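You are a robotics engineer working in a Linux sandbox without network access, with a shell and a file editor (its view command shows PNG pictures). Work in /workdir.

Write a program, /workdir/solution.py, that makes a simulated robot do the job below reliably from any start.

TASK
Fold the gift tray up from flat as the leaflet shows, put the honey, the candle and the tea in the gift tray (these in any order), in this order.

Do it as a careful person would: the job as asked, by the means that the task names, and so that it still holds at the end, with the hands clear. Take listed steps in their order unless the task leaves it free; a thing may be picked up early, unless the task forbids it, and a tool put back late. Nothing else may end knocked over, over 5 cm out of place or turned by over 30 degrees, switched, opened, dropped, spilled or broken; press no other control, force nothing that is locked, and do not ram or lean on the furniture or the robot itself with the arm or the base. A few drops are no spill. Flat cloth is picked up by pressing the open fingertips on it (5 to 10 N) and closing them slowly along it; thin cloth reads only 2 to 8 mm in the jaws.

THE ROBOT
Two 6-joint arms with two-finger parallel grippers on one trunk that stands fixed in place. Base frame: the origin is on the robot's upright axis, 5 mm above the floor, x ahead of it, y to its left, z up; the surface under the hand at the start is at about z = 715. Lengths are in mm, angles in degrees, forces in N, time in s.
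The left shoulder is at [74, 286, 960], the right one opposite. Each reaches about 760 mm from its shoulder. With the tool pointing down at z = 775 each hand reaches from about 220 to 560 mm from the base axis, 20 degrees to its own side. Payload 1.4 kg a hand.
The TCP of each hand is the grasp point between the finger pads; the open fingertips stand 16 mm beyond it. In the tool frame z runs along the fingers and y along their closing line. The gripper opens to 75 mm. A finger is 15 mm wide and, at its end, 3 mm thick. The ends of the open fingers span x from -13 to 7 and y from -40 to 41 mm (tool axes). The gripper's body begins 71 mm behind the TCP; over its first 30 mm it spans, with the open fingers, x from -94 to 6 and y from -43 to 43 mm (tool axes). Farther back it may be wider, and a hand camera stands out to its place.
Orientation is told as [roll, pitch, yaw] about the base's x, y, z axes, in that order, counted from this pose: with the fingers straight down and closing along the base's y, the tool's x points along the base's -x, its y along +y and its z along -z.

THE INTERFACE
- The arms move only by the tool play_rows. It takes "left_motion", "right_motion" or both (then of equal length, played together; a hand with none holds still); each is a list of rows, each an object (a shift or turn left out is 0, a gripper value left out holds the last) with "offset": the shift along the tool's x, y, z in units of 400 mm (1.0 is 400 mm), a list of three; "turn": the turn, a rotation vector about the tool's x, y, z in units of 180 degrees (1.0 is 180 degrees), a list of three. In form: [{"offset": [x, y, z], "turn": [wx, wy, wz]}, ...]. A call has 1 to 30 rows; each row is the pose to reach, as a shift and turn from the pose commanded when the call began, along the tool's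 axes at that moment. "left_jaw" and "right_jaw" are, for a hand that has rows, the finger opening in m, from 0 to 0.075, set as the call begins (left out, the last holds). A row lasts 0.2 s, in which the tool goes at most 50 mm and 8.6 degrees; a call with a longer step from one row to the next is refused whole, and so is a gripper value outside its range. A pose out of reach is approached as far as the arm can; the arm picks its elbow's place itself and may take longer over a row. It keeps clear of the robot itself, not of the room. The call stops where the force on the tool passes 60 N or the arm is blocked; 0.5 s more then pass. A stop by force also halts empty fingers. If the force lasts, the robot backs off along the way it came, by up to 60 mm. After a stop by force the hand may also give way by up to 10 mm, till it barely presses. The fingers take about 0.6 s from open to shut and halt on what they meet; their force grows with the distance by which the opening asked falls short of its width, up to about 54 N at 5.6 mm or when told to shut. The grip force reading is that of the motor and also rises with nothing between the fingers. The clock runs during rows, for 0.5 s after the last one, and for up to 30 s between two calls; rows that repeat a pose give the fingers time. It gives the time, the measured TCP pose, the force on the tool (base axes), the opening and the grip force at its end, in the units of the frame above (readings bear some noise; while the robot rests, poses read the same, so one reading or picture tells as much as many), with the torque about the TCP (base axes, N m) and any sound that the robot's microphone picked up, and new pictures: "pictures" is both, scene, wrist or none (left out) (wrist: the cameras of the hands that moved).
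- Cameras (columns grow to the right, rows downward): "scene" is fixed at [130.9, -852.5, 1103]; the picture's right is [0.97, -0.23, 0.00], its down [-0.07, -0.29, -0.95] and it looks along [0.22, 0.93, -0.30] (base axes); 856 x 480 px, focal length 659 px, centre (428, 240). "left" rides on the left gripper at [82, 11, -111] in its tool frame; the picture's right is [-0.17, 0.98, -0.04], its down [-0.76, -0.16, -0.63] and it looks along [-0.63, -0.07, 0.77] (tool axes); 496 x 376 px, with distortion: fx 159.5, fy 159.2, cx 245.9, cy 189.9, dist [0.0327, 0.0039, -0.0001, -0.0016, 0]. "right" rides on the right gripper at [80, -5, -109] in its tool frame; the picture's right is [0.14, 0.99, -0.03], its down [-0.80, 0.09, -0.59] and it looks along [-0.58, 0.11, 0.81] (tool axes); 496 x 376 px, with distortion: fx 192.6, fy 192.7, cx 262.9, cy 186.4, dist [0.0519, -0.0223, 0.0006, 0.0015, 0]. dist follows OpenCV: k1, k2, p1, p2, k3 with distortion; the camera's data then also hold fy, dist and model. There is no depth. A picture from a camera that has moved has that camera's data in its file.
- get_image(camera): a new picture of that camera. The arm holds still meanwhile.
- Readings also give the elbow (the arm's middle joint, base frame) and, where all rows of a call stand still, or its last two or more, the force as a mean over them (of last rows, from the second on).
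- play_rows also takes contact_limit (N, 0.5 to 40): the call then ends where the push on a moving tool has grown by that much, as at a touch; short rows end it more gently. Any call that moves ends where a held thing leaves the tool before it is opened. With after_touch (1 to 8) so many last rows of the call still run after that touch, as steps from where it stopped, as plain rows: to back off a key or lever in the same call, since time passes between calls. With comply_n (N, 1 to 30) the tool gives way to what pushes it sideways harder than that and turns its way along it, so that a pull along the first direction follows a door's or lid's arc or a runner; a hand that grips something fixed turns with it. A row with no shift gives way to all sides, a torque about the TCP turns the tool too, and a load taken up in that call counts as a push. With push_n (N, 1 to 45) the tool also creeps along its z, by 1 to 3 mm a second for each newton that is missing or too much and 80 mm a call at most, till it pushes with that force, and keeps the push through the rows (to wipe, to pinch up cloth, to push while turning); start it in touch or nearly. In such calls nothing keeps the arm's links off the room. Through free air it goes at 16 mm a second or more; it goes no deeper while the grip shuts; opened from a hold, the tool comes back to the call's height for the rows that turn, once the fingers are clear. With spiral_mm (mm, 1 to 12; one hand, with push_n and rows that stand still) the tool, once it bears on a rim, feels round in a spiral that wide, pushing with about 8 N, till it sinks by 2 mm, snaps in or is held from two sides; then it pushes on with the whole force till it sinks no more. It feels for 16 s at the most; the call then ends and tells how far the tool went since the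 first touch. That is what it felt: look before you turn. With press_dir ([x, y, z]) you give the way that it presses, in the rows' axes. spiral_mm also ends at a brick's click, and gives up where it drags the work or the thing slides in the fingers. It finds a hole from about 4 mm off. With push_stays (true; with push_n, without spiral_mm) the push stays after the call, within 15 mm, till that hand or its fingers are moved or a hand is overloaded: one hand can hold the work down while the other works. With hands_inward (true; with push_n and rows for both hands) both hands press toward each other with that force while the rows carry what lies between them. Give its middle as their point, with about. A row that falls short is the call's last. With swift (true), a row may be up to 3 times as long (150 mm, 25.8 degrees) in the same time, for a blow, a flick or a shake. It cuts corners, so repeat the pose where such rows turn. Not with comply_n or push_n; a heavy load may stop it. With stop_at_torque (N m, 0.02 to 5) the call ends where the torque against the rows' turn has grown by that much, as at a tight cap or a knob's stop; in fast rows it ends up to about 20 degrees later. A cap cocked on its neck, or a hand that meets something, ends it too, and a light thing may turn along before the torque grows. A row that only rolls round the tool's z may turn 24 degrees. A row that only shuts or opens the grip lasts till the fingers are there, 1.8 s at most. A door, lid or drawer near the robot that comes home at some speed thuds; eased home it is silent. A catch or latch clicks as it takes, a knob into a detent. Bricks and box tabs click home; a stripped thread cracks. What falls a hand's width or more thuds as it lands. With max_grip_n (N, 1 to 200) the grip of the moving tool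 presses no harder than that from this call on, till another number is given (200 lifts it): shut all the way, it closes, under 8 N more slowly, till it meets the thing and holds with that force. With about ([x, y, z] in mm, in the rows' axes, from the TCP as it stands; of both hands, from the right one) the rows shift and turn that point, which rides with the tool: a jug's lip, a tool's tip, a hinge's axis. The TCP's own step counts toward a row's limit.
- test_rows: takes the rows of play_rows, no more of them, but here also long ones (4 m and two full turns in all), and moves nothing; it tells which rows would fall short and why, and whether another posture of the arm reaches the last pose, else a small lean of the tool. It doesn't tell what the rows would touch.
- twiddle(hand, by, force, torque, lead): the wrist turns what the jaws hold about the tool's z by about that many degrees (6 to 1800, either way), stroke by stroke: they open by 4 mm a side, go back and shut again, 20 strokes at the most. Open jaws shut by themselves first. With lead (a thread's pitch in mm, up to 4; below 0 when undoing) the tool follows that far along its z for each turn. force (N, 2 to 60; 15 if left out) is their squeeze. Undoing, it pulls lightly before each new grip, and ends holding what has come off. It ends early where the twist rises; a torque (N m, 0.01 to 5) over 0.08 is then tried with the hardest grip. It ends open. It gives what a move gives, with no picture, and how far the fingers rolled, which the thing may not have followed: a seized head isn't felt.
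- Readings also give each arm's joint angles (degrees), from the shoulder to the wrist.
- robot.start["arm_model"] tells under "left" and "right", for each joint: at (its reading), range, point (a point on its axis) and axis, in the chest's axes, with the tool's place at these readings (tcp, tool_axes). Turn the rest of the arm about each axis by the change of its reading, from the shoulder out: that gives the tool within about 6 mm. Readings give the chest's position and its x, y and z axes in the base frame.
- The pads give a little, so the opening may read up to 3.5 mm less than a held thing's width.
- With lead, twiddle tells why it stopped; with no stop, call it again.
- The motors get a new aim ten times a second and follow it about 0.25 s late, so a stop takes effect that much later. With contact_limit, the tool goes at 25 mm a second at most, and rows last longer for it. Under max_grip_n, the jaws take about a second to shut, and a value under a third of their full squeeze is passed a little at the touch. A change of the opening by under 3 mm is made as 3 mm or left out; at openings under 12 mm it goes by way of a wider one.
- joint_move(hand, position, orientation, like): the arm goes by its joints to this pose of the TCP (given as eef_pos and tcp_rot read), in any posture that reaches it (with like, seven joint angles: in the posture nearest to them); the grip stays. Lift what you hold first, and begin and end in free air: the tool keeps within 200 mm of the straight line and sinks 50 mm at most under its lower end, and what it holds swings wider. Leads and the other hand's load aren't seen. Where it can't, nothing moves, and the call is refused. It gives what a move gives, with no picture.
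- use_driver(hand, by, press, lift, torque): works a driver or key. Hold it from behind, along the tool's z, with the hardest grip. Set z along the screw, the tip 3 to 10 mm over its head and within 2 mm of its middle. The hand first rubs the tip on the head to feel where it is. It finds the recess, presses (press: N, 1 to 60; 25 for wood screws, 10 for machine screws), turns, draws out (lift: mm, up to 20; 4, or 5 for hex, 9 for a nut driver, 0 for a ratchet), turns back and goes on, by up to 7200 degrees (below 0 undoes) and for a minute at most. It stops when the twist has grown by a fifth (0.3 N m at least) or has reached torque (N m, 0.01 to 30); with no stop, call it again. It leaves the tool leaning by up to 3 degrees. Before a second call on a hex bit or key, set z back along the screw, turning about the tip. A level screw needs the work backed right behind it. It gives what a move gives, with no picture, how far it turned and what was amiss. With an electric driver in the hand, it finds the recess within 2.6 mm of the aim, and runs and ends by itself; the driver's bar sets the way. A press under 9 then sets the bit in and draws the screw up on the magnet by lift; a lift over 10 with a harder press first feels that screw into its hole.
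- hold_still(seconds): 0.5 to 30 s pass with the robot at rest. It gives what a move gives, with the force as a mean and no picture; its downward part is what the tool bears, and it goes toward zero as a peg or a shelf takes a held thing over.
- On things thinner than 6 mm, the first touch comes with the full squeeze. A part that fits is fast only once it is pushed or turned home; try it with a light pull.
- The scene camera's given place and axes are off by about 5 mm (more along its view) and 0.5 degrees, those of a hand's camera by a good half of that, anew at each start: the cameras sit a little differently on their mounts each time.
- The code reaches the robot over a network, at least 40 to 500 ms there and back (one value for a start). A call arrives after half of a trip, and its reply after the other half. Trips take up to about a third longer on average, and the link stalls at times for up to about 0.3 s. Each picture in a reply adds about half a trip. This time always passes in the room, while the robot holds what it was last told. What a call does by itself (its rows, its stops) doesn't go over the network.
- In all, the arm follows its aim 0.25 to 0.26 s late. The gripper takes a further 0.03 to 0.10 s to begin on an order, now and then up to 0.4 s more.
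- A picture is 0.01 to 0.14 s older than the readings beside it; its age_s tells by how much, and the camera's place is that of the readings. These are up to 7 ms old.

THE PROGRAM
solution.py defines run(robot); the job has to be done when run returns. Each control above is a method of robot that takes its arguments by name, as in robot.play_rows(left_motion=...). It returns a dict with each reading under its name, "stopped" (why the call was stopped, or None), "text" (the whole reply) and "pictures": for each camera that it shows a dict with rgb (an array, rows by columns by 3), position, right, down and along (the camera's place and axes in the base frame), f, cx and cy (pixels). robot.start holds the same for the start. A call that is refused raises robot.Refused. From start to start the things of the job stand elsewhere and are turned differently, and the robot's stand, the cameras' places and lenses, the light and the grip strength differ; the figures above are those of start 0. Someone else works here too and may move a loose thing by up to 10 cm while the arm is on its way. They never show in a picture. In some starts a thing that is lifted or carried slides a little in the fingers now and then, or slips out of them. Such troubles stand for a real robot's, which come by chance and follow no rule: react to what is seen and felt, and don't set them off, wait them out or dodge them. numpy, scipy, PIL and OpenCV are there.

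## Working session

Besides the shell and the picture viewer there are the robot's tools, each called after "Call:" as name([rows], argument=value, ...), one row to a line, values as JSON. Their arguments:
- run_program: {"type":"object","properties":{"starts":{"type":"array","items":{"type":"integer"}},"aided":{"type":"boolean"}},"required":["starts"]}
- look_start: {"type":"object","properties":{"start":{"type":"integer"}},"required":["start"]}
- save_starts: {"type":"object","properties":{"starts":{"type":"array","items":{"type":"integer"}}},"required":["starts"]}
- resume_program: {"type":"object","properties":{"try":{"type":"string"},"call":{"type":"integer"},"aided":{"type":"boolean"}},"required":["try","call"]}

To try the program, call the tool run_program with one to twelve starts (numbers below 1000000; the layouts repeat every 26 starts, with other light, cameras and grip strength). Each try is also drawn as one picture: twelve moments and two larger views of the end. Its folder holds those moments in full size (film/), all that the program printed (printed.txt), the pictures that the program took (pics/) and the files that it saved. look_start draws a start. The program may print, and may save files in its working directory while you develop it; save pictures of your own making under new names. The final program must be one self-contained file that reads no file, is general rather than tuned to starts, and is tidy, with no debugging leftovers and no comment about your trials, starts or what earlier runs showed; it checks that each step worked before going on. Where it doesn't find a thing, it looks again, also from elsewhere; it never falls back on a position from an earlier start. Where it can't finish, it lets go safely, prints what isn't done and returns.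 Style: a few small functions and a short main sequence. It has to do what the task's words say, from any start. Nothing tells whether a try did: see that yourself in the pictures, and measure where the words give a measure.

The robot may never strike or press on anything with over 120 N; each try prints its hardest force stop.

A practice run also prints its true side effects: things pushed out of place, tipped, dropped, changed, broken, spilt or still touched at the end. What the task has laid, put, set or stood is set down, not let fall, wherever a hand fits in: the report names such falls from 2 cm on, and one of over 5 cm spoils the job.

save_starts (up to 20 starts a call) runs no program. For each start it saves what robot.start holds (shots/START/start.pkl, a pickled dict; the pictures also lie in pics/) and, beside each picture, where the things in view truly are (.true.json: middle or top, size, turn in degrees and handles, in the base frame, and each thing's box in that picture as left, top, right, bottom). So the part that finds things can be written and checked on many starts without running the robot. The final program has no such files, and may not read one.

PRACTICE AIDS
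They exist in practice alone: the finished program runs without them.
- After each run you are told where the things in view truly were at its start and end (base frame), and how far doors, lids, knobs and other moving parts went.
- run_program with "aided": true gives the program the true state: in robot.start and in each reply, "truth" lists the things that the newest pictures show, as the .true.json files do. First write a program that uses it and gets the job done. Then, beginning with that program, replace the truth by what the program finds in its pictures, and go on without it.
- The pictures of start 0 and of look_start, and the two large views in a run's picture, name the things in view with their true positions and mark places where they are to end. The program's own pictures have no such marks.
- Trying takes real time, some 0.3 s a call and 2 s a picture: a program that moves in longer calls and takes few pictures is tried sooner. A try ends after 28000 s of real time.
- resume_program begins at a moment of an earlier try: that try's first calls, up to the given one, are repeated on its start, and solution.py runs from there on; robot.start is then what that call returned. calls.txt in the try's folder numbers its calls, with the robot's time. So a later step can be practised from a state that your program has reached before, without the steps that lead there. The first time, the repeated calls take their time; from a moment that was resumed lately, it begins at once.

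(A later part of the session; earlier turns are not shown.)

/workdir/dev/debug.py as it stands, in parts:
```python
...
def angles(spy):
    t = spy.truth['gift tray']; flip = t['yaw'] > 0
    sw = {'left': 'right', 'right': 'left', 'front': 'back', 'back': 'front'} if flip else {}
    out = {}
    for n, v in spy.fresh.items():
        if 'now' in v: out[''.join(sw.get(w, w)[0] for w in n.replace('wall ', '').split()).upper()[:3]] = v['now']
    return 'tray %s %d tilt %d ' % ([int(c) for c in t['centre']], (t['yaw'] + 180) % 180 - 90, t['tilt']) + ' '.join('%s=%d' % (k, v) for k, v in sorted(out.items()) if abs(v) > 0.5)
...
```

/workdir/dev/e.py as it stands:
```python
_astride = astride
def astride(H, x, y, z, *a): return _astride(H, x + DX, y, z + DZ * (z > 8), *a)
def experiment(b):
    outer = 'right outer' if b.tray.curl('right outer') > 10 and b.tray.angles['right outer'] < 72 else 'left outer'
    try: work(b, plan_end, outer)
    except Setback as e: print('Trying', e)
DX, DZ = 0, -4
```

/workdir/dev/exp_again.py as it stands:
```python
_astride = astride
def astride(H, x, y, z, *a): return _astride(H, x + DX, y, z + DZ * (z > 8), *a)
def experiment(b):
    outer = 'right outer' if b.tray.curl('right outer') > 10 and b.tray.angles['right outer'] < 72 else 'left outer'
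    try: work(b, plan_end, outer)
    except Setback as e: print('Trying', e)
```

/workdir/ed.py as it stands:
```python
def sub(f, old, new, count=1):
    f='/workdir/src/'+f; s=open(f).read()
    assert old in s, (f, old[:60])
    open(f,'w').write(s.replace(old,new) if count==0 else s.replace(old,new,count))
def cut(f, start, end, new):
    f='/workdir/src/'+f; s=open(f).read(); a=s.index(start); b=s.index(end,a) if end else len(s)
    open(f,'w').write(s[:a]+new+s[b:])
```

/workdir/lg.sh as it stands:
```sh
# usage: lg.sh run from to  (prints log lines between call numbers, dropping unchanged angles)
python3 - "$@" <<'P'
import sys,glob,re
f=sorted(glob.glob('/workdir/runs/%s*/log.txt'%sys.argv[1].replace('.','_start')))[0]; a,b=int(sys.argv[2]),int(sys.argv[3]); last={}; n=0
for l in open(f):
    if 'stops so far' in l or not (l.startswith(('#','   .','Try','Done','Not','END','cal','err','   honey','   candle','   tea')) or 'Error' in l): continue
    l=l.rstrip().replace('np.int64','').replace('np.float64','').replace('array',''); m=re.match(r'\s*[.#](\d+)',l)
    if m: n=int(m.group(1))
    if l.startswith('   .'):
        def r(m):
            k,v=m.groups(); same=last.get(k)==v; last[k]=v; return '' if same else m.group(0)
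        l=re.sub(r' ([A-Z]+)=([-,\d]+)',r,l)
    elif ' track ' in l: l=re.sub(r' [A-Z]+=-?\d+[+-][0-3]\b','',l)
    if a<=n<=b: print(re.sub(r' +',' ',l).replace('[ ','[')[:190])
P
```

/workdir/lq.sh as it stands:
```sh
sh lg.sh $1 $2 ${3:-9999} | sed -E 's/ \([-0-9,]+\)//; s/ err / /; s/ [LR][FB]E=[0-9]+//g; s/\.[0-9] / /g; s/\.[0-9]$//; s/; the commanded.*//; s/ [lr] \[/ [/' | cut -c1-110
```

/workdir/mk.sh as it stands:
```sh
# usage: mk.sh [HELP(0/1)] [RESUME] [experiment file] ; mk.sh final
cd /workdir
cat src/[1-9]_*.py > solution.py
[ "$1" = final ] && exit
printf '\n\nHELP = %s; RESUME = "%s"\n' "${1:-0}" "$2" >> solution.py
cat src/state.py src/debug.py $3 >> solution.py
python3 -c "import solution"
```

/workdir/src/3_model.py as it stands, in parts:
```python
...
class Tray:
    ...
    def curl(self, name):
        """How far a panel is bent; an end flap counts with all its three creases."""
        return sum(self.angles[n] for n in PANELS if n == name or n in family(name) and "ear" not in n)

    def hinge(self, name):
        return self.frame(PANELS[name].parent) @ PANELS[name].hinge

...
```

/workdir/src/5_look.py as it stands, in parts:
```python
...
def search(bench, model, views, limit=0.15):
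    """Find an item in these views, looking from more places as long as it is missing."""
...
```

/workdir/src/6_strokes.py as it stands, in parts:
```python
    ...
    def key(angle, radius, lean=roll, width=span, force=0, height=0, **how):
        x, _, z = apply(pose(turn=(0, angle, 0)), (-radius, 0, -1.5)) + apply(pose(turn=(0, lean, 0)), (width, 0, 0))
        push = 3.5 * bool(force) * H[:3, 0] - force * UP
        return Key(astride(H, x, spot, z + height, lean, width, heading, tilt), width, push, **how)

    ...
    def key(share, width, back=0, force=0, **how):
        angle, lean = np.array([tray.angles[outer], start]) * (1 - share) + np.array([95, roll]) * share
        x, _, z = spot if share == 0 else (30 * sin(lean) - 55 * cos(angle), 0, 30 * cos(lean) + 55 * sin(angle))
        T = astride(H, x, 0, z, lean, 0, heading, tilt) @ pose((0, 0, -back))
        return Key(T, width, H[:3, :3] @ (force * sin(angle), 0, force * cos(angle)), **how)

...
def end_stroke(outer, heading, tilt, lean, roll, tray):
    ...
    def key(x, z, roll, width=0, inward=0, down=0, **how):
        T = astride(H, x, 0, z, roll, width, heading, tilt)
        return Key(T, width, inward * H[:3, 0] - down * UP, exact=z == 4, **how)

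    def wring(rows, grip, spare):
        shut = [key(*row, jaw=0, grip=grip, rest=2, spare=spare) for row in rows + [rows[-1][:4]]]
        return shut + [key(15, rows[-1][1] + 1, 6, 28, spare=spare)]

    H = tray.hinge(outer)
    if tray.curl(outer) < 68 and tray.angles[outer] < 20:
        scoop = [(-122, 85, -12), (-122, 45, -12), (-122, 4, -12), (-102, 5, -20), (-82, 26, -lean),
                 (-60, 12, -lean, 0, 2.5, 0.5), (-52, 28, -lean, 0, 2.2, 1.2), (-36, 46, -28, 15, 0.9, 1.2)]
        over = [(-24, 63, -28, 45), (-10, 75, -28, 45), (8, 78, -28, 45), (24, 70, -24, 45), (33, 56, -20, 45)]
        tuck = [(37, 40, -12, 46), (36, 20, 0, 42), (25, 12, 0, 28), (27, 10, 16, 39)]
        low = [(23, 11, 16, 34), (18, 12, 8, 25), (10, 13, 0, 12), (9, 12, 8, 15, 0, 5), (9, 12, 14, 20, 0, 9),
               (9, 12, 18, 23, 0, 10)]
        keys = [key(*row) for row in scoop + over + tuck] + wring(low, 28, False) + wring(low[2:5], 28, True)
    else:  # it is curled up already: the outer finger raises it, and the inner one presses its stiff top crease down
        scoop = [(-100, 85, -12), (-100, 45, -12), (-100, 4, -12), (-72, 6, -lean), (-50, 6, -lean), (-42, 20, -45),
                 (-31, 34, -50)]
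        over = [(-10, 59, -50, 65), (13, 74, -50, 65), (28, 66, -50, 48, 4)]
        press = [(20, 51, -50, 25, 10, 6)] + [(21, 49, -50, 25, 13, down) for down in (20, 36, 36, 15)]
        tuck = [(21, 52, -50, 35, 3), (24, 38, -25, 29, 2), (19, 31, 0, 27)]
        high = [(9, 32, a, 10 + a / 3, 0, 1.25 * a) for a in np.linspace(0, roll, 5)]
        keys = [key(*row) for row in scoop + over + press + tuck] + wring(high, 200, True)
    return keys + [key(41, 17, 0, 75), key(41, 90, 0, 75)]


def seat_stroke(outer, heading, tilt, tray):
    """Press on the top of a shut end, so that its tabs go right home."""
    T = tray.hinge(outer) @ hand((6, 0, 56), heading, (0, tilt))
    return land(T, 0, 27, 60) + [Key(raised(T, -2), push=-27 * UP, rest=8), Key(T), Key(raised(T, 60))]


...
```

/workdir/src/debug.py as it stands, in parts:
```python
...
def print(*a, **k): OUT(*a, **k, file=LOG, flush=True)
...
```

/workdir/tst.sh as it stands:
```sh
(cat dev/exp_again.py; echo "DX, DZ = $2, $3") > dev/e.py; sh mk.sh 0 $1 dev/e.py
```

Call:
resume_program(try="102_start41", call=601, aided=true)

```text
start 41: the program ran to its end; ended at 1224 s after 30 calls; force stops 1, the hardest at 60 N; side effects: gift is still touched; gift left side is still touched; gift left inner is still touched; picture: runs/112_start41/film.png
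truly, at the start (base frame, mm): gift tray middle [394.0, 14.0, 712.0], turned 54.0 degrees; honey middle [486.0, 307.0, 742.0], turned 12.0 degrees; gift tray inside top [391.0, 17.0, 714.0], turned 54.0 degrees; candle middle [384.0, -331.0, 744.0], turned 59.0 degrees; tea middle [428.0, -244.0, 746.0], turned 23.0 degrees; gift tray back wall middle [319.0, 69.0, 712.0], turned to 0.0 degrees (shut 90.0, open 0.0); gift tray right back ear middle [396.0, 173.0, 712.0], turned to 0.0 degrees (shut 90.0, open 0.0); gift tray right outer wall middle [471.0, 119.0, 712.0], turned to 0.0 degrees (shut 90.0, open 0.0); gift tray left back ear middle [243.0, -36.0, 712.0], turned to 0.0 degrees (shut 90.0, open 0.0); gift tray right wall top middle [488.0, 143.0, 712.0], turned to 0.0 degrees (shut 90.0, open 0.0); gift tray left outer wall middle [317.0, -91.0, 712.0], turned to 0.0 degrees (shut 90.0, open 0.0); gift tray left inner wall middle [282.0, -138.0, 712.0], turned to 0.0 degrees (shut 90.0, open 0.0); gift tray right inner wall middle [506.0, 167.0, 712.0], turned to 0.0 degrees (shut 90.0, open 0.0); gift tray left wall top middle [299.0, -115.0, 712.0], turned to 0.0 degrees (shut 90.0, open 0.0); gift tray front wall middle [469.0, -41.0, 712.0], turned to 0.0 degrees (shut 90.0, open 0.0); gift tray left front ear middle [391.0, -144.0, 712.0], turned to 0.0 degrees (shut 90.0, open 0.0)
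truly, at the end (base frame, mm): gift tray middle [353.0, 73.0, 712.0], turned 87.0 degrees; honey middle [486.0, 307.0, 742.0], turned 12.0 degrees; gift tray inside top [349.0, 73.0, 714.0], turned 87.0 degrees; candle middle [384.0, -331.0, 744.0], turned 59.0 degrees; tea middle [428.0, -244.0, 746.0], turned 23.0 degrees; gift tray left wall top middle [349.0, -33.0, 768.0], turned to 48.2 degrees (shut 90.0, open 0.0); gift tray left inner wall middle [350.0, -11.0, 753.0], turned to 88.4 degrees (shut 90.0, open 0.0); gift tray right inner wall middle [358.0, 170.0, 740.0], turned to 96.9 degrees (shut 90.0, open 0.0); gift tray left outer wall middle [349.0, -33.0, 739.0], turned to 84.0 degrees (shut 90.0, open 0.0); gift tray right outer wall middle [358.0, 177.0, 739.0], turned to 89.5 degrees (shut 90.0, open 0.0); gift tray left front ear middle [386.0, -29.0, 738.0], turned to 89.2 degrees (shut 90.0, open 0.0); gift tray right wall top middle [358.0, 173.0, 766.0], turned to 82.2 degrees (shut 90.0, open 0.0); gift tray left back ear middle [312.0, -25.0, 737.0], turned to 89.3 degrees (shut 90.0, open 0.0); gift tray back wall middle [287.0, 76.0, 739.0], turned to 90.4 degrees (shut 90.0, open 0.0); gift tray front wall middle [420.0, 70.0, 739.0], turned to 89.2 degrees (shut 90.0, open 0.0); leaflet middle [703.0, -13.0, 831.0], turned -106.0 degrees
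truly, parts that move: gift tray back wall turns from 90 (shut) to 0 (open) degrees: 0 at the start, 0 to 90.4 on the way, 90.4 at the end; gift tray right back ear turns from 90 (shut) to 0 (open) degrees: 0 at the start, 0 to 0 on the way, 0 at the end; gift tray right outer wall turns from 90 (shut) to 0 (open) degrees: 0 at the start, 0 to 89.5 on the way, 89.5 at the end; gift tray left back ear turns from 90 (shut) to 0 (open) degrees: 0 at the start, 0 to 90.1 on the way, 89.3 at the end; gift tray right wall top turns from 90 (shut) to 0 (open) degrees: 0 at the start, 0 to 82.2 on the way, 82.2 at the end; gift tray left outer wall turns from 90 (shut) to 0 (open) degrees: 0 at the start, 0 to 90.5 on the way, 84 at the end; gift tray left inner wall turns from 90 (shut) to 0 (open) degrees: 0 at the start, 0 to 120.6 on the way, 88.4 at the end; gift tray right inner wall turns from 90 (shut) to 0 (open) degrees: 0 at the start, 0 to 96.9 on the way, 96.9 at the end
Trying stopped in row 2 (left hand): the force on the tool passed its limit at 60 N (the readings are from after the stop); the commanded pose is now
END calls 631 time 1224.1 cpu 1
```

```bash
cd /workdir && sh lq.sh 112.41 616 | cut -c1-120; sh tst.sh 102_start41/s601 0 -4
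```

```text
 .616 [-2 -88 57] [-2 2 4] F [-3 -5 2] w 48 g 1 RO=90
 .617 [-1 -95 42] [-1 -4 -4] F [-1 -12 6] w 24 g 2 RT=38 RI=83
 .618 [1 -94 40] [1 -4 -5] F [0 -15 24] w 26 g 11 RT=62 RI=90
 .619 [-2 -95 37] [-2 -5 -8] F [-1 -14 40] w 27 g 18 RT=78 RI=88
 .620 [-2 -95 37] [-2 -5 -8] F [0 -15 38] w 27 g 19
 .621 [1 -94 36] [2 -3 -9] F [-2 -14 11] w 27 g 17 RT=77 RI=89
 .622 [-2 -96 39] [-2 -2 -5] F [2 -1 -4] w 35 g 1 RO=84 RT=41 RI=78
 .623 [-3 -90 39] [-3 2 1] F [-4 -4 2] w 29 g 1 RO=90 RT=42
 .624 [-2 -96 35] [-2 2 -1] F [-3 -4 1] w 26 g 0 RO=85 RT=49 RI=93
 .625 [0 -101 36] [0 -1 -1] F [2 3 -2] w 8 g 22 RO=90 RT=58 RI=120
 .626 [-1 -99 37] [-1 1 -1] F [-4 -5 8] w 8 g 25 RT=59 RI=119
 .627 [0 -99 39] [0 2 1] F [-4 -7 13] w 9 g 58 RT=60
 .628 [1 -98 40] [1 3 1] F [-2 -7 20] w 11 g 57 RT=65 RI=114
 .629 [0 -99 41] [0 3 2] F [-1 -6 27] w 12 g 58 RT=69 RI=110
 .630 [-3 -103 37] [-3 -1 -3] F [2 -2 -3] w 12 g 57 RI=111
#631 TEXT stopped in row 2 (left hand): the force on the tool passed its limit at 60 N (the readings are from 
 .631 [-1 -101 46] [0 0 0] F [-4 -4 1] w 28 g 0 RO=84 RT=48 RI=88
Trying stopped in row 2 (left hand): the force on the tool passed its limit at 60 N (the readings are from aft
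END calls 631 time 1224 cpu 1
```

Call:
resume_program(try="102_start41", call=601, aided=true)

```text
start 41: the program ran to its end; ended at 1224 s after 30 calls; force stops 1, the hardest at 60 N; side effects: gift is still touched; gift left side is still touched; gift left inner is still touched; picture: runs/113_start41/film.png
truly, at the start (base frame, mm): gift tray middle [394.0, 14.0, 712.0], turned 54.0 degrees; honey middle [486.0, 307.0, 742.0], turned 12.0 degrees; gift tray inside top [391.0, 17.0, 714.0], turned 54.0 degrees; candle middle [384.0, -331.0, 744.0], turned 59.0 degrees; tea middle [428.0, -244.0, 746.0], turned 23.0 degrees; gift tray back wall middle [319.0, 69.0, 712.0], turned to 0.0 degrees (shut 90.0, open 0.0); gift tray right back ear middle [396.0, 173.0, 712.0], turned to 0.0 degrees (shut 90.0, open 0.0); gift tray right outer wall middle [471.0, 119.0, 712.0], turned to 0.0 degrees (shut 90.0, open 0.0); gift tray left back ear middle [243.0, -36.0, 712.0], turned to 0.0 degrees (shut 90.0, open 0.0); gift tray right wall top middle [488.0, 143.0, 712.0], turned to 0.0 degrees (shut 90.0, open 0.0); gift tray left outer wall middle [317.0, -91.0, 712.0], turned to 0.0 degrees (shut 90.0, open 0.0); gift tray left inner wall middle [282.0, -138.0, 712.0], turned to 0.0 degrees (shut 90.0, open 0.0); gift tray right inner wall middle [506.0, 167.0, 712.0], turned to 0.0 degrees (shut 90.0, open 0.0); gift tray left wall top middle [299.0, -115.0, 712.0], turned to 0.0 degrees (shut 90.0, open 0.0); gift tray front wall middle [469.0, -41.0, 712.0], turned to 0.0 degrees (shut 90.0, open 0.0); gift tray left front ear middle [391.0, -144.0, 712.0], turned to 0.0 degrees (shut 90.0, open 0.0)
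truly, at the end (base frame, mm): gift tray middle [353.0, 73.0, 712.0], turned 87.0 degrees; honey middle [486.0, 307.0, 742.0], turned 12.0 degrees; gift tray inside top [349.0, 73.0, 714.0], turned 87.0 degrees; candle middle [384.0, -331.0, 744.0], turned 59.0 degrees; tea middle [428.0, -244.0, 746.0], turned 23.0 degrees; gift tray left wall top middle [348.0, -31.0, 768.0], turned to 51.2 degrees (shut 90.0, open 0.0); gift tray left inner wall middle [349.0, -13.0, 749.0], turned to 95.9 degrees (shut 90.0, open 0.0); gift tray left outer wall middle [348.0, -32.0, 739.0], turned to 86.5 degrees (shut 90.0, open 0.0); gift tray right inner wall middle [358.0, 170.0, 740.0], turned to 96.9 degrees (shut 90.0, open 0.0); gift tray right outer wall middle [358.0, 177.0, 739.0], turned to 89.5 degrees (shut 90.0, open 0.0); gift tray left front ear middle [385.0, -29.0, 738.0], turned to 89.4 degrees (shut 90.0, open 0.0); gift tray left back ear middle [312.0, -25.0, 737.0], turned to 89.4 degrees (shut 90.0, open 0.0); gift tray right wall top middle [358.0, 173.0, 766.0], turned to 82.2 degrees (shut 90.0, open 0.0); gift tray back wall middle [287.0, 76.0, 739.0], turned to 90.4 degrees (shut 90.0, open 0.0); gift tray front wall middle [420.0, 70.0, 739.0], turned to 89.2 degrees (shut 90.0, open 0.0); leaflet middle [703.0, -13.0, 831.0], turned -106.0 degrees
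truly, parts that move: gift tray back wall turns from 90 (shut) to 0 (open) degrees: 0 at the start, 0 to 90.5 on the way, 90.4 at the end; gift tray right back ear turns from 90 (shut) to 0 (open) degrees: 0 at the start, 0 to 0 on the way, 0 at the end; gift tray right outer wall turns from 90 (shut) to 0 (open) degrees: 0 at the start, 0 to 89.5 on the way, 89.5 at the end; gift tray left back ear turns from 90 (shut) to 0 (open) degrees: 0 at the start, 0 to 90.2 on the way, 89.4 at the end; gift tray right wall top turns from 90 (shut) to 0 (open) degrees: 0 at the start, 0 to 82.2 on the way, 82.2 at the end; gift tray left outer wall turns from 90 (shut) to 0 (open) degrees: 0 at the start, 0 to 90.5 on the way, 86.5 at the end; gift tray left inner wall turns from 90 (shut) to 0 (open) degrees: 0 at the start, 0 to 120.1 on the way, 95.9 at the end; gift tray right inner wall turns from 90 (shut) to 0 (open) degrees: 0 at the start, 0 to 96.9 on the way, 96.9 at the end
Trying stopped in row 1 (left hand): the force on the tool passed its limit at 60 N (the readings are from after the stop); the commanded pose is now
END calls 631 time 1223.7 cpu 1
```

```bash
cd /workdir && sh lq.sh 113.41 616 | cut -c1-120
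```

```text
 .616 [1 -88 49] [1 3 4] F [-3 -5 2] w 48 g 1 RO=90
 .617 [2 -95 41] [2 -4 3] F [-2 -16 12] w 24 g 2 RT=36 RI=88
 .618 [4 -94 39] [4 -4 2] F [-1 -20 28] w 26 g 13 RT=63 RI=92
 .619 [1 -95 37] [1 -4 1] F [-2 -17 42] w 27 g 22 RT=77 RI=89
 .620 [1 -95 37] [2 -4 1] F [-2 -17 42] w 27 g 22
 .621 [4 -94 35] [5 -3 -1] F [-3 -17 14] w 27 g 22
 .622 [2 -95 31] [2 -2 -5] F [1 -1 -4] w 34 g 1 RO=82 RT=45 RI=83
 .623 [0 -90 29] [0 2 0] F [-2 -4 2] w 29 g 0 RO=90 RT=48 RI=89
 .624 [1 -94 29] [1 4 0] F [-3 -3 0] w 26 g 1 RO=86 RT=51 RI=96
 .625 [2 -101 29] [2 -1 -1] F [4 3 -2] w 8 g 57 RO=90 RT=59 RI=120
 .626 [2 -99 31] [2 1 1] F [-3 -6 7] w 8 g 58 RI=119
 .627 [3 -99 32] [3 2 2] F [-3 -8 14] w 10 g 58 RT=60 RI=118
 .628 [3 -98 34] [3 3 2] F [0 -7 21] w 12 g 58 RT=62 RI=117
 .629 [3 -100 35] [3 2 3] F [1 -6 28] w 13 g 57 RT=63 RI=116
 .630 [0 -103 34] [0 -1 2] F [2 -3 -2] w 13 g 57 RT=60 RI=119
#631 TEXT stopped in row 1 (left hand): the force on the tool passed its limit at 60 N (the readings are from 
 .631 [1 -101 39] [0 0 0] F [-4 -3 1] w 28 g 0 RO=86 RT=51 RI=96
Trying stopped in row 1 (left hand): the force on the tool passed its limit at 60 N (the readings are from aft
END calls 631 time 1223 cpu 1
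```

```bash
cd /workdir && ls -d runs/10[3-9]*; for r in 104 105 106 107; do echo == $r; sed -n '/^def experiment/,$p' runs/${r}_start41/solution.py | grep -v '^ *#' | grep -E '\([0-9]+, *[0-9]+, *-?[0-9]+' | cut -c1-330 | tail -4; done
```

```text
runs/103_start41
runs/104_start41
runs/105_start41
runs/106_start41
runs/107_start41
runs/108_start41
runs/109_start41
== 104
== 105
STAMP = [(24, 60, -50, 30), (20, 51, -50, 23, 0, 5), (17, 50, -50, 22, 0, 27), (17, 50, -50, 22, 0, 27), (17, 50, -50, 22, 0, 5)]
SEQ = [(28, 50, -35, 30), (22, 30, 0, 26), (9, 30, 10, 14, 0, 0, 28), (9, 28, 10, 14, 0, 15, 28), (9, 26, 10, 14, 0, 25, 28), (9, 24, 10, 14, 0, 35, 28), (9, 22, 16, 18, 0, 35, 28), (9, 22, 10, 14, 0, 0, 28),
       (15, 30, 6, 28), (9, 30, 10, 14, 0, 0, 14), (9, 28, 10, 14, 0, 10, 14), (9, 26, 10, 14, 0, 20, 14), (9, 22, 16, 18, 0, 20, 14), (9, 22, 10, 14, 0, 0, 14),
       (15, 30, 6, 28), (9, 30, 6, 12, 0, 0, 200), (9, 28, 6, 12, 0, 20, 200), (9, 26, 10, 14, 0, 35, 200), (9, 22, 16, 18, 0, 35, 200), (9, 22, 22, 22, 0, 35, 200), (9, 22, 10, 14, 0, 0, 200)]
== 106
STAMP = [(24, 60, -50, 30), (20, 51, -50, 23, 0, 5), (17, 50, -50, 22, 0, 27), (17, 50, -50, 22, 0, 27), (17, 50, -50, 22, 0, 5)]
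SEQ = STAMP + [(20, 36, -25, 26), (20, 24, 0, 24), (9, 24, -4, 12, 0, 0, 14), (9, 24, -4, 12, 0, 8, 14), (9, 24, -4, 12, 0, 16, 14), (9, 24, -4, 12, 0, 16, 28), (9, 24, -4, 12, 0, 32, 28),
       (9, 22, 4, 12, 0, 32, 28), (9, 22, 12, 14, 0, 32, 28), (9, 20, 20, 18, 0, 32, 28), (9, 20, 28, 22, 0, 32, 28), (9, 22, 10, 14, 0, 0, 28),
       (9, 22, 6, 12, 0, 0, 200), (9, 22, 16, 18, 0, 20, 200), (9, 22, 28, 22, 0, 30, 200), (9, 22, 10, 14, 0, 0, 200)]
== 107
STAMP = [(-10, 59, -50, 65), (13, 76, -50, 65), (28, 68, -50, 48, 4), (18, 52, -50, 29, 8, 6), (16, 50, -50, 27, 8, 20), (16, 50, -50, 27, 8, 36), (16, 50, -50, 27, 8, 36), (16, 50, -50, 27, 4, 4)]
SEQ = STAMP + [(18, 42, -25, 22, 3), (12, 38, -8, 14, 2, 4, 28), (9, 38, 0, 12, 0, 8, 28), (9, 38, 8, 12, 0, 10, 28), (9, 38, 16, 14, 0, 14, 28), (9, 38, 24, 16, 0, 18, 28), (9, 38, 24, 16, 0, 0, 28),
   (15, 38, 6, 24), (9, 38, -4, 12, 0, 0, 200), (9, 38, 4, 12, 0, 12, 200), (9, 38, 12, 12, 0, 20, 200), (9, 38, 20, 14, 0, 28, 200), (9, 38, 20, 14, 0, 0, 200), (15, 38, 6, 28)]
```

```bash
cd /workdir && for r in 105 106 107; do echo == $r; sh lq.sh $r.41 616 | sed -E 's/\] \[[-0-9 ]+\]/]/' | cut -c1-70 | head -32; done
```

```text
== 105
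 .616 [-1 -96 57] F [-2 -3 2] w 48 g 0 RO=78
 .617 [0 -91 43] F [-3 -4 3] w 30 g 0 RO=89
 .618 [0 -94 35] F [-4 -3 1] w 24 g 0 RO=87 RT=42 RI=102
 .619 [0 -101 34] F [-3 -5 1] w 11 g 24 RO=90 RT=51 RI=124
 .620 [2 -99 38] F [-1 -3 21] w 10 g 24 RT=57 RI=122
 .621 [1 -100 36] F [1 -2 32] w 10 g 24 RT=59 RI=120
 .622 [1 -100 36] F [-1 -3 42] w 11 g 26 RI=119
 .623 [1 -100 35] F [-3 -6 41] w 12 g 30 RT=60
 .624 [2 -102 29] F [1 0 -1] w 11 g 26 RT=59
 .625 [1 -97 35] F [2 4 -1] w 28 g 0 RO=85 RT=42 RI=100
 .626 [0 -100 37] F [-4 -2 2] w 15 g 2 RO=89 RT=45 RI=120
 .627 [1 -99 39] F [0 -2 16] w 12 g 11 RO=90 RT=48 RI=124
 .628 [2 -99 32] F [0 -2 24] w 12 g 16 RT=55 RI=122
 .629 [1 -100 27] F [-2 -5 23] w 15 g 14 RT=59 RI=120
 .630 [0 -103 21] F [2 2 -3] w 12 g 10 RI=119
 .631 [1 -97 36] F [3 4 0] w 28 g 0 RO=86 RT=42 RI=101
 .632 [-1 -100 36] F [-3 -6 2] w 9 g 57 RO=90 RT=50 RI=126
 .633 [1 -98 41] F [-2 -4 30] w 9 g 57 RT=54 RI=124
 .634 [-1 -100 40] F [-1 -6 43] w 10 g 58 RT=57 RI=121
 .635 [0 -99 40] F [-2 -10 43] w 11 g 58 RT=59 RI=120
 .636 [-1 -102 39] F [-3 -9 42] w 13 g 58 RT=60 RI=119
 .637 [0 -101 35] F [4 1 2] w 10 g 58 RT=56 RI=122
 .638 [0 -98 20] F [3 5 -1] w 28 g 0 RO=88 RT=45 RI=113
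 .639 [0 -102 15] F [4 2 -1] w 74 g 0 RO=52 RT=33 RI=79
 .640 [1 -101 92] F [0 1 -2] w 74 g 0
 .641 [-2 -84 129] F [-4 -4 0] w 0 g 44 RI=78
#642 track d[-0 0 0.1] 3 tilt0 LT=82+8 LI=96-7-6-7 RO=52-4 RT=33+26 RI
END calls 642 time 1242 cpu 2
== 106
 .616 [0 31 131] F [0 -1 -1] w 0 g 43
#617 track d[5 -0 5.2] 2 tilt0 BW=89+5 LT=82+8 LI=96-7-6-7 RO=51-4 RT=
#617 t1243 PLAN 1 l hold_stroke [] + 0 r end_stroke ['right outer', -9
 .618 [-3 57 95] F [3 -1 -1] w 0 g 43 z-5 tilt0
#619 track d[1 -2 3.8] 1 tilt0 LT=82+8 LI=96-7-6-7 RO=51-4 RT=33+57 RI
 .620 [-1 56 95] F [3 -1 -1] w 0 g 43
 .621 [-3 56 13] F [0 1 2] w 0 g 44
 .622 [-1 56 13] F [-1 2 2] w 0 g 43
 .623 [-1 54 13] F [-3 1 1] w 0 g 44
 .624 [1 55 15] F [-1 0 -1] w 0 g 43
 .625 [-4 58 2] F [0 0 1] w 0 g 43
 .626 [-4 59 0] F [1 -1 4] w 0 g 43
 .627 [-5 63 -2] F [0 -2 32] w 0 g 43
 .628 [-7 61 -2] F [0 2 31] w 0 g 43
 .629 [-1 -204 87] F [1 -1 2] w 0 g 38
#630 track d[-1 -4 3.9] 2 tilt0 LT=82+8 LI=96-7-4-5 RT=33+57 RI=78-43
 .631 [-2 -205 87] F [1 1 1] w 0 g 39
 .632 [-3 -205 46] F [1 1 1] w 0 g 38
 .633 [-4 -206 6] F [0 1 2] w 0 g 38
 .634 [3 -201 6] F [-2 -1 2] w 0 g 39
 .635 [0 -204 6] F [1 1 -1] w 0 g 39
 .636 [-3 -178 6] F [0 0 1] w 0 g 38
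 .637 [2 -153 7] F [-1 0 2] w 0 g 39
 .638 [-1 -147 19] F [1 0 -2] w 0 g 38
 .639 [-3 -137 33] F [2 -1 -2] w 0 g 38
 .640 [-4 -136 34] F [1 0 -2] w 54 g 0 RO=52
 .641 [-2 -119 56] F [0 -1 -2] w 54 g 0
 .642 [-1 -91 66] F [-2 -3 5] w 47 g 0 RO=84
 .643 [0 -91 59] F [-1 -7 9] w 29 g 0 RO=90
 .644 [1 -93 57] F [0 -7 15] w 22 g 0
 .645 [1 -96 38] F [1 2 25] w 23 g 18 RO=84 RT=43 RI=93
 .646 [1 -96 38] F [0 1 25] w 23 g 17 RT=44
== 107
 .616 [-1 -88 56] F [-2 -5 2] w 48 g 1 RO=90
 .617 [-1 -94 39] F [0 -5 3] w 28 g 1 RT=38 RI=88
 .618 [1 -94 37] F [0 -4 20] w 28 g 10 RO=88 RT=72 RI=89
 .619 [-3 -95 36] F [-1 -5 35] w 29 g 19 RT=84 RI=76
 .620 [-3 -95 36] F [-2 -3 35] w 29 g 19 RT=85 RI=74
#621 TEXT stopped in row 5 (right hand): the held thing left the tool
#622 TEXT stopped in row 1 (right hand): the held thing left the tool
 .622 [-1 -97 35] F [0 -1 5] w 24 g 45 RO=85 RT=69 RI=69
 .622 [-1 -97 35] F [0 -1 5] w 24 g 45
 .622 [-1 -97 35] F [0 -1 5] w 24 g 45
#623 TEXT stopped in row 6 (right hand): the held thing left the tool
 .624 [3 -83 44] F [3 1 -3] w 22 g 0 RO=80 RT=47 RI=80
 .624 [3 -83 44] F [3 1 -3] w 22 g 0
 .625 [5 -79 43] F [-2 -2 5] w 9 g 33 RO=90 RT=43 RI=126
 .626 [6 -80 45] F [-1 1 12] w 8 g 29 RT=49 RI=124
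 .627 [5 -78 45] F [-1 -2 12] w 8 g 29 RT=55 RI=122
 .628 [6 -79 46] F [-2 -3 18] w 10 g 29 RT=61 RI=118
 .629 [4 -84 46] F [-1 -2 22] w 12 g 31 RT=78 RI=102
 .630 [2 -87 45] F [2 2 1] w 12 g 30 RT=76 RI=103
 .631 [-1 -102 40] F [3 3 0] w 24 g 0 RO=89 RT=72 RI=106
 .632 [-3 -105 39] F [3 4 0] w 8 g 58 RO=90 RT=63 RI=116
 .633 [3 -95 42] F [-4 -5 15] w 8 g 58 RT=67 RI=112
#634 TEXT heard: click, click
 .634 [4 -94 44] F [-2 -6 24] w 10 g 57 RT=79 RI=100
 .635 [3 -97 44] F [-2 -6 32] w 12 g 58 RT=90 RI=90
 .636 [1 -98 50] F [2 -1 1] w 12 g 57 z5 tilt3 LI=97 RT=82 RI=97
 .637 [0 -104 40] F [3 3 0] w 28 g 0 RO=89 RT=80 RI=98
 .638 [-2 -103 30] F [2 3 -2] w 75 g 0
 .639 [1 -100 92] F [1 0 -2] w 75 g 0
 .640 [-2 -84 127] F [-3 -4 0] w 0 g 44
#641 track d[0 0 0.4] 2 tilt0 BW=89+4 LT=82+8 LI=97-7-8-9 RT=80-35 RI=
END calls 641 time 1240 cpu 2
```

```bash
cd /workdir && cat le.sh; grep -n "end_stroke" runs/102_start41/log.txt | cut -c1-130 | head -4;  grep -n "end_stroke" runs/102_start37/log.txt | cut -c1-130 | head -4; sh lq.sh 102.41 380 420 | sed -E 's/\] \[[-0-9 ]+\]/]/' | cut -c1-80
```

```text
sh lg.sh "$@" | grep -E "[LR][OTI]=|PLAN|TEXT|BAD|Trying|Done|END" | grep -v track | sed -E 's/ g [0-9.]+//; s/ \([-0-9,]+\)//; s/ w ([0-9]+)\.[0-9]/ w\1/; s/ err / /; s/_stroke//g; s/ [lr] \[/ [/' | cut -c1-130
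405:#380 t793 PLAN 1.0 r hold_stroke [] + 0.9 l end_stroke ['left outer', 90, 0, 42]
510:#484 t976 PLAN 0.6 l hold_stroke [] + 1.0 r end_stroke ['right outer', -90, 10, 35]
579:#550 t1097 PLAN 0.9 l hold_stroke [] + 0.8 r end_stroke ['right outer', -90, 0, 35]
632:#601 t1178 PLAN 0.9 l hold_stroke [] + 0.5 r end_stroke ['right outer', -90, 0, 42]
413:#387 t728 PLAN 0.6 r hold_stroke [] + 1.0 l end_stroke ['left outer', 90, -10, 42]
554:#521 t945 PLAN 0.5 l hold_stroke [] + 0.8 r end_stroke ['right outer', -90, -10, 42]
626:#589 t1070 PLAN 0.8 r hold_stroke [] + 1.0 l end_stroke ['left outer', 90, 0, 42]
677:#638 t1141 PLAN 0.8 r hold_stroke [] + 1.0 l end_stroke ['left outer', 90, 0, 35]
#380 track d[1 -1 -0.9] 2 tilt0
#380 t793 STEP left outer
#380 t793 PLAN 1 r hold_stroke [] + 0 l end_stroke ['left outer', 90, 0, 42]
 .381 [-31 286 215] F [1 -1 -2] w 0 g 44
 .382 [1 -61 6] F [0 1 -1] w 0 g 44
 .383 [1 -61 95] F [1 0 -1] w 0 g 44
 .384 [-1 -56 95] F [3 3 0] w 0 g 45
#385 track d[1 -3 0.1] 1 tilt0
 .386 [-1 -55 94] F [3 3 0] w 0 g 44
 .387 [-2 -57 10] F [0 1 2] w 0 g 44
 .388 [-1 -57 11] F [2 1 -1] w 0 g 44
 .389 [-1 -55 11] F [0 -1 -2] w 0 g 43
 .390 [1 -55 15] F [0 1 -2] w 0 g 44
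 .391 [2 -54 8] F [0 0 1] w 0 g 44
 .392 [0 -56 4] F [0 1 8] w 0 g 44
 .393 [-1 -58 9] F [-2 -2 35] w 0 g 44
 .394 [-2 -57 8] F [-2 -6 37] w 0 g 44
 .395 [0 226 86] F [1 0 2] w 0 g 44
#396 track d[-0 -3 0. ] 1 tilt0
 .397 [0 226 85] F [1 1 -1] w 0 g 45
 .398 [-2 226 46] F [0 1 1] w 0 g 44
 .399 [-2 226 5] F [0 1 1] w 0 g 44
 .400 [-1 226 4] F [2 1 0] w 0 g 45
 .401 [0 225 6] F [0 1 -2] w 0 g 43
 .402 [-1 207 6] F [-1 -1 2] w 0 g 44
 .403 [-1 189 27] F [-3 -1 2] w 0 g 44 LO=3 LT=41 LI=3
 .404 [-3 164 13] F [0 3 2] w 0 g 44 LO=6 LT=51 LI=4
 .405 [-3 160 24] F [3 5 -2] w 0 g 44 LO=16 LT=49 LI=3
 .406 [-4 152 42] F [-1 4 -1] w 14 g 0 FW=88 BW=81 LO=43 LT=43 LI=2
 .407 [-1 155 50] F [0 1 -2] w 44 g 0 FW=87 BW=80 LO=57 LT=38
 .408 [-1 139 63] F [0 3 -2] w 44 g 0 LO=67 LT=39
 .409 [-1 119 66] F [0 1 -2] w 44 g 0 LO=80 LT=40
 .410 [0 101 64] F [-2 3 2] w 44 g 0 LO=90 LT=46 LI=4
 .411 [0 95 53] F [-2 3 4] w 44 g 0 BW=81 LT=66 LI=12
 .412 [1 86 43] F [-2 3 4] w 44 g 0 BW=82 LT=75 LI=24
 .413 [1 85 28] F [-2 2 4] w 42 g 0 BW=84 LT=84 LI=43
#414 TEXT stopped in row 2 (left hand): the held thing left the tool
 .415 [0 92 18] F [0 0 5] w 28 g 1 BW=85 LO=89 LT=93 LI=58
 .415 [0 92 18] F [0 0 5] w 28 g 1
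 .416 [0 95 17] F [-2 2 2] w 36 g 1 LO=90 LT=86 LI=70
 .417 [2 98 20] F [1 0 1] w 16 g 17 LT=70 LI=110
 .418 [2 95 19] F [3 -1 3] w 10 g 26 LT=69
 .419 [3 94 18] F [2 -3 2] w 8 g 28 LT=68 LI=111
 .420 [3 94 18] F [0 4 10] w 9 g 29 LT=71 LI=108
```

```bash
cd /workdir && cat > g18.py <<'E'
# top/inner angles through each fresh end stroke
import sys,re,glob
for d in sorted(sum([glob.glob('runs/%s_start*'%n) for n in sys.argv[1:]],[])):
    A={}; cur=None; out=[]
    for l in open(d+'/log.txt'):
        m=re.search(r"PLAN.* (\w+)_stroke \['(left|right) outer'",l)
        if 'PLAN' in l:
            if cur: out.append(cur)
            cur=None
            if m and m[1]=='end':
                e=m[2][0].upper(); cur=dict(e=e,s=[A.get(e+k,0) for k in 'OTI'],mx=0,c=0,n=l.split()[0])
        if l.startswith(' .') or l.startswith('  .') or re.match(r'\s*\.\d',l):
            for k,v in re.findall(r'([LR][OTI])=(-?\d+)',l): A[k]=int(v)
            if cur and not cur['c'] and A.get(cur['e']+'I',0)<105 and not cur.get('z'): cur['mx']=max(cur['mx'],A.get(cur['e']+'T',0))
            if cur and A.get(cur['e']+'I',0)>=105: cur['z']=1
        if cur and 'click' in l: cur['c']+=l.count('click')
    if cur: out.append(cur)
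    print(d[5:].replace('_start','.'),' | '.join('%s%s %d%s'%(c['e'],tuple(c['s']),c['mx'],' OK' if c['c'] else '') for c in out[:4]).replace(', ',','))
E
python3 g18.py 096 099 102
```

```text
096.26 L(0,27,0) 99 OK | R(6,35,12) 100 OK
096.27 L(6,37,11) 99 OK | R(8,33,12) 100 OK
096.38 L(11,34,12) 99 OK | R(9,34,1) 99 OK
096.40 L(1,37,12) 99 OK | R(9,34,1) 99 OK
096.45 R(6,32,3) 99 OK | L(10,33,11) 99 OK
096.50 L(1,36,1) 152 | R(6,38,11) 99 OK | L(46,45,-5) 99 OK
099.28 L(7,34,13) 99 OK | R(6,36,1) 100 OK
099.29 L(7,35,12) 99 OK | R(5,31,12) 99 OK
099.30 L(8,35,12) 99 OK | R(6,36,10) 99 OK
099.31 L(7,36,12) 99 OK | R(4,36,1) 99 OK
099.32 L(0,26,-1) 99 OK | R(2,36,12) 100 | R(51,56,58) 78 | R(52,32,84) 41 OK
099.33 L(0,21,-1) 99 OK | R(3,34,12) 100 OK
099.34 L(10,33,12) 99 OK | R(7,36,1) 99 OK
099.35 L(7,36,12) 99 OK | R(6,32,12) 100 OK
102.36 L(0,26,-1) 100 OK | R(9,26,13) 99 OK
102.37 L(6,35,11) 62 | R(9,32,12) 99 OK | L(50,36,70) 52 | L(51,16,76) 35
102.39 L(2,31,13) 99 OK | R(10,23,13) 100 OK
102.41 L(8,31,12) 93 OK | R(8,7,35) 24 | R(51,32,78) 39 | R(52,33,78) 40
102.42 L(0,26,0) 99 OK | R(5,36,1) 100 OK
102.43 L(0,23,-1) 100 OK | R(2,41,1) 99 OK
102.44 L(5,37,2) 98 OK | R(7,36,12) 99 OK
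102.46 R(8,35,12) 99 OK | L(7,37,11) 99 OK
102.47 L(0,28,-1) 99 OK | R(3,37,11) 100 OK
102.48 L(3,35,12) 99 OK | R(3,37,13) 100 OK
102.49 L(1,38,11) 99 OK | R(6,38,12) 100 OK
102.51 L(5,31,13) 100 OK | R(5,35,12) 100 OK
```

```bash
cd /workdir && sh lq.sh 102.37 408 432 | sed -E 's/\] \[[-0-9 ]+\]/]/' | cut -c1-80; grep -n "PLAN" runs/102_start41/log.txt | sed -n '/left outer/,$p' | head -8 | cut -c1-130; sh lq.sh 102.41 430 484 | grep -E 'R[OTI]=|TEXT|PLAN' | cut -c1-90
```

```text
 .408 [-1 207 7] F [1 0 2] w 0 g 41
 .409 [2 191 25] F [-3 0 1] w 0 g 41 LO=1 LT=41 LI=2
 .410 [-4 163 11] F [-1 2 2] w 0 g 41 LO=4 LT=54 LI=5
 .411 [-4 161 22] F [2 4 -3] w 0 g 41 LO=13 LT=49 LI=2
 .412 [-5 155 39] F [-1 4 -1] w 14 g 0 LO=38 LT=46 LI=1
 .413 [-5 158 45] F [-1 1 -3] w 44 g 0 LO=53 LT=39
 .414 [-2 140 61] F [0 2 -2] w 44 g 0 BW=78 LO=68 LT=40
 .415 [-2 121 64] F [0 1 -2] w 44 g 0 LO=82
 .416 [-2 106 61] F [-4 3 2] w 44 g 0 LO=90 LT=46 LI=5
 .417 [-2 102 55] F [-5 5 5] w 44 g 0 FW=88 BW=79 LT=58 LI=15
 .418 [-2 100 51] F [-3 7 11] w 44 g 0 LO=91 LT=62 LI=28
 .419 [-2 100 50] F [-5 7 15] w 41 g 0 LT=54 LI=59
 .420 [-1 96 45] F [-3 2 18] w 28 g 0 LT=51 LI=75
 .421 [3 91 24] F [-3 3 3] w 38 g 2 BW=80 LO=90 LT=43 LI=104
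 .422 [5 97 27] F [0 0 4] w 30 g 16 LT=44 LI=111
 .423 [4 100 28] F [2 1 5] w 13 g 16 BW=82 LT=52 LI=122
 .424 [5 101 27] F [2 -1 4] w 8 g 24 LT=55
 .425 [4 99 26] F [-2 5 12] w 9 g 31 LT=59 LI=120
 .426 [4 99 27] F [0 6 15] w 12 g 30 LT=61 LI=118
 .427 [4 100 27] F [-2 5 15] w 14 g 31 FW=89 BW=83 LT=62 LI=116
 .428 [4 102 28] F [1 5 3] w 14 g 31 LT=63
 .429 [3 99 19] F [4 -3 0] w 27 g 0 LO=89 LT=54 LI=107
 .430 [3 101 17] F [3 -2 1] w 8 g 30 LO=90 LT=57 LI=121
 .431 [2 99 17] F [-3 6 8] w 9 g 36 LT=59 LI=119
 .432 [2 99 17] F [0 7 12] w 12 g 31 LT=61 LI=118
383:#360 t754 PLAN 1.0 r hold_stroke [] + 1.0 l nudge_stroke ['left outer', -10, 90, 0, 8]
405:#380 t793 PLAN 1.0 r hold_stroke [] + 0.9 l end_stroke ['left outer', 90, 0, 42]
466:#443 t891 PLAN 1.0 l hold_stroke [] + 1.0 r nudge_stroke ['right outer', 0, -90, 0, 8]
491:#466 t934 PLAN 1.0 l grip_stroke ['front wall', 0, -90, 0]
510:#484 t976 PLAN 0.6 l hold_stroke [] + 1.0 r end_stroke ['right outer', -90, 10, 35]
561:#533 t1050 PLAN 1.0 l grip_stroke ['front wall', 0, -90, 0]
579:#550 t1097 PLAN 0.9 l hold_stroke [] + 0.8 r end_stroke ['right outer', -90, 0, 35]
632:#601 t1178 PLAN 0.9 l hold_stroke [] + 0.5 r end_stroke ['right outer', -90, 0, 42]
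#443 t891 PLAN 1 l hold_stroke [] + 1 r nudge_stroke ['right outer', 0, -90, 0, 8]
 .463 [3 -158 58] [3 8 -15] F [4 -1 0] w 0 g 44 RO=8 RT=22 RI=69
 .464 [2 -170 101] [2 -1 3] F [0 0 -1] w 0 g 45 RT=7 RI=35
#466 track d[-1. -2 -1.4] 1 tilt0 LT=82+8 LI=96-7 RT=7+33 RI=35-35
#466 t934 PLAN 1 l grip_stroke ['front wall', 0, -90, 0]
#471 track d[-1 -1. 0.3] 1 tilt0 LT=82+8 LI=96-7 RT=7+33 RI=35-35
#484 track d[1 1 0.2] 1 tilt0 LT=82+8 LI=96-7 RT=7+32 RI=35-35
#484 t976 PLAN 0 l hold_stroke [] + 1 r end_stroke ['right outer', -90, 10, 35]
```

```bash
cd /workdir && cat > /tmp/e.py <<'E'
from ed import *
cut('6_strokes.py','''    H = tray.hinge(outer)
    if tray.curl(outer) < 68 and''','def seat_stroke','''    H = tray.hinge(outer)
    press = [(20, 51, -50, 26, 9, 6)] + [(20, 49, -50, 26, 11, down) for down in (18, 30, 30, 13)]
    press += [(21, 54, -50, 36, 3)]
    if tray.curl(outer) < 68 and tray.angles[outer] < 20:
        scoop = [(-122, 85, -12), (-122, 45, -12), (-122, 4, -12), (-102, 5, -20), (-82, 26, -lean),
                 (-60, 12, -lean, 0, 2.5, 0.5), (-52, 28, -lean, 0, 2.2, 1.2), (-36, 46, -28, 15, 0.9, 1.2)]
        over = [(-24, 63, -28, 45), (-10, 75, -28, 45), (8, 78, -28, 45), (24, 70, -28, 45), (30, 57, -38, 40, 4)]
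        tuck = [(34, 42, -24, 42), (36, 20, 0, 42), (25, 12, 0, 28), (27, 10, 16, 39)]
        low = [(23, 11, 16, 34), (18, 12, 8, 25), (10, 13, 0, 12), (9, 12, 8, 15, 0, 5), (9, 12, 14, 20, 0, 9),
               (9, 12, 18, 23, 0, 10)]
        keys = [key(*row) for row in scoop + over + press + tuck] + wring(low, 28, False) + wring(low[2:5], 28, True)
    else:  # it is curled up already: the outer finger raises it
        scoop = [(-100, 85, -12), (-100, 45, -12), (-100, 4, -12), (-72, 6, -lean), (-50, 6, -lean), (-42, 20, -45),
                 (-31, 34, -50)]
        over = [(-10, 59, -50, 65), (13, 74, -50, 65), (28, 66, -50, 48, 4)]
        tuck = [(24, 42, -25, 29, 2), (19, 36, 0, 27)]
        high = [(9, 36, a, 10 + a / 3, 0, a) for a in np.linspace(0, roll, 5)]
        keys = [key(*row) for row in scoop + over + press + tuck] + wring(high, 200, True)
    return keys + [key(41, 17, 0, 75), key(41, 90, 0, 75)]


''')
E
PYTHONPATH=. python3 /tmp/e.py; ls runs/102_start41/s*.pkl runs/102_start37/s*.pkl | tr '\n' ' '; sh tst.sh 102_start41/s484 0 0
```

```text
runs/102_start37/s1001.pkl runs/102_start37/s1059.pkl runs/102_start37/s1111.pkl runs/102_start37/s113.pkl runs/102_start37/s1186.pkl runs/102_start37/s131.pkl runs/102_start37/s149.pkl runs/102_start37/s167.pkl runs/102_start37/s196.pkl runs/102_start37/s227.pkl runs/102_start37/s251.pkl runs/102_start37/s260.pkl runs/102_start37/s285.pkl runs/102_start37/s362.pkl runs/102_start37/s387.pkl runs/102_start37/s479.pkl runs/102_start37/s503.pkl runs/102_start37/s570.pkl runs/102_start37/s59.pkl runs/102_start37/s638.pkl runs/102_start37/s678.pkl runs/102_start37/s716.pkl runs/102_start37/s785.pkl runs/102_start37/s79.pkl runs/102_start37/s825.pkl runs/102_start37/s874.pkl runs/102_start37/s944.pkl runs/102_start37/s97.pkl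 runs/102_start41/s1004.pkl runs/102_start41/s1053.pkl runs/102_start41/s114.pkl runs/102_start41/s134.pkl runs/102_start41/s152.pkl runs/102_start41/s170.pkl runs/102_start41/s212.pkl runs/102_start41/s242.pkl runs/102_start41/s266.pkl runs/102_start41/s275.pkl runs/102_start41/s299.pkl runs/102_start41/s360.pkl runs/102_start41/s380.pkl runs/102_start41/s43.pkl runs/102_start41/s443.pkl runs/102_start41/s466.pkl runs/102_start41/s533.pkl runs/102_start41/s601.pkl runs/102_start41/s63.pkl runs/102_start41/s639.pkl runs/102_start41/s708.pkl runs/102_start41/s747.pkl runs/102_start41/s785.pkl runs/102_start41/s81.pkl runs/102_start41/s824.pkl runs/102_start41/s874.pkl runs/102_start41/s925.pkl runs/102_start41/s964.pkl 
```

```bash
cd /workdir && sh tst.sh 102_start41/s466 0 0
```

```text
(no output)
```

Call:
resume_program(try="102_start41", call=466, aided=true)

```text
start 41: the program ran to its end; ended at 1068 s after 71 calls; force stops 0; side effects: gift is still touched; picture: runs/114_start41/film.png
truly, at the start (base frame, mm): gift tray middle [394.0, 14.0, 712.0], turned 54.0 degrees; honey middle [486.0, 307.0, 742.0], turned 12.0 degrees; gift tray inside top [391.0, 17.0, 714.0], turned 54.0 degrees; candle middle [384.0, -331.0, 744.0], turned 59.0 degrees; tea middle [428.0, -244.0, 746.0], turned 23.0 degrees; gift tray back wall middle [319.0, 69.0, 712.0], turned to 0.0 degrees (shut 90.0, open 0.0); gift tray right back ear middle [396.0, 173.0, 712.0], turned to 0.0 degrees (shut 90.0, open 0.0); gift tray right outer wall middle [471.0, 119.0, 712.0], turned to 0.0 degrees (shut 90.0, open 0.0); gift tray left back ear middle [243.0, -36.0, 712.0], turned to 0.0 degrees (shut 90.0, open 0.0); gift tray right wall top middle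 [488.0, 143.0, 712.0], turned to 0.0 degrees (shut 90.0, open 0.0); gift tray left outer wall middle [317.0, -91.0, 712.0], turned to 0.0 degrees (shut 90.0, open 0.0); gift tray left inner wall middle [282.0, -138.0, 712.0], turned to 0.0 degrees (shut 90.0, open 0.0); gift tray right inner wall middle [506.0, 167.0, 712.0], turned to 0.0 degrees (shut 90.0, open 0.0); gift tray left wall top middle [299.0, -115.0, 712.0], turned to 0.0 degrees (shut 90.0, open 0.0); gift tray front wall middle [469.0, -41.0, 712.0], turned to 0.0 degrees (shut 90.0, open 0.0); gift tray left front ear middle [391.0, -144.0, 712.0], turned to 0.0 degrees (shut 90.0, open 0.0)
truly, at the end (base frame, mm): gift tray middle [377.0, 90.0, 712.0], turned 87.0 degrees; honey middle [486.0, 307.0, 742.0], turned 12.0 degrees; gift tray inside top [373.0, 90.0, 714.0], turned 87.0 degrees; candle middle [384.0, -331.0, 744.0], turned 59.0 degrees; tea middle [428.0, -244.0, 746.0], turned 23.0 degrees; gift tray right inner wall middle [382.0, 186.0, 740.0], turned to 96.9 degrees (shut 90.0, open 0.0); gift tray right outer wall middle [382.0, 193.0, 739.0], turned to 89.5 degrees (shut 90.0, open 0.0); gift tray right wall top middle [382.0, 190.0, 766.0], turned to 82.2 degrees (shut 90.0, open 0.0); gift tray right back ear middle [345.0, 192.0, 738.0], turned to 89.6 degrees (shut 90.0, open 0.0); gift tray left inner wall middle [372.0, -23.0, 772.0], turned to 70.1 degrees (shut 90.0, open 0.0); gift tray front wall middle [444.0, 87.0, 739.0], turned to 88.4 degrees (shut 90.0, open 0.0); gift tray back wall middle [311.0, 93.0, 739.0], turned to 89.6 degrees (shut 90.0, open 0.0); gift tray left wall top middle [371.0, -46.0, 758.0], turned to 33.7 degrees (shut 90.0, open 0.0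); gift tray left back ear middle [336.0, -10.0, 738.0], turned to 87.0 degrees (shut 90.0, open 0.0); gift tray left front ear middle [410.0, -14.0, 739.0], turned to 86.0 degrees (shut 90.0, open 0.0); gift tray left outer wall middle [372.0, -30.0, 733.0], turned to 52.0 degrees (shut 90.0, open 0.0)
truly, parts that move: gift tray back wall turns from 90 (shut) to 0 (open) degrees: 0 at the start, 0 to 154.6 on the way, 89.6 at the end; gift tray right back ear turns from 90 (shut) to 0 (open) degrees: 0 at the start, -58.3 to 151.2 on the way, 89.6 at the end; gift tray right outer wall turns from 90 (shut) to 0 (open) degrees: 0 at the start, 0 to 90.5 on the way, 89.5 at the end; gift tray left back ear turns from 90 (shut) to 0 (open) degrees: 0 at the start, -55.5 to 153 on the way, 87 at the end; gift tray right wall top turns from 90 (shut) to 0 (open) degrees: 0 at the start, 0 to 93.3 on the way, 82.2 at the end; gift tray left outer wall turns from 90 (shut) to 0 (open) degrees: 0 at the start, 0 to 90.6 on the way, 52 at the end; gift tray left inner wall turns from 90 (shut) to 0 (open) degrees: 0 at the start, 0 to 128 on the way, 70.1 at the end; gift tray right inner wall turns from 90 (shut) to 0 (open) degrees: 0 at the start, -0.3 to 111.7 on the way, 96.9 at the end
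END calls 537 time 1067.2 cpu 19
```

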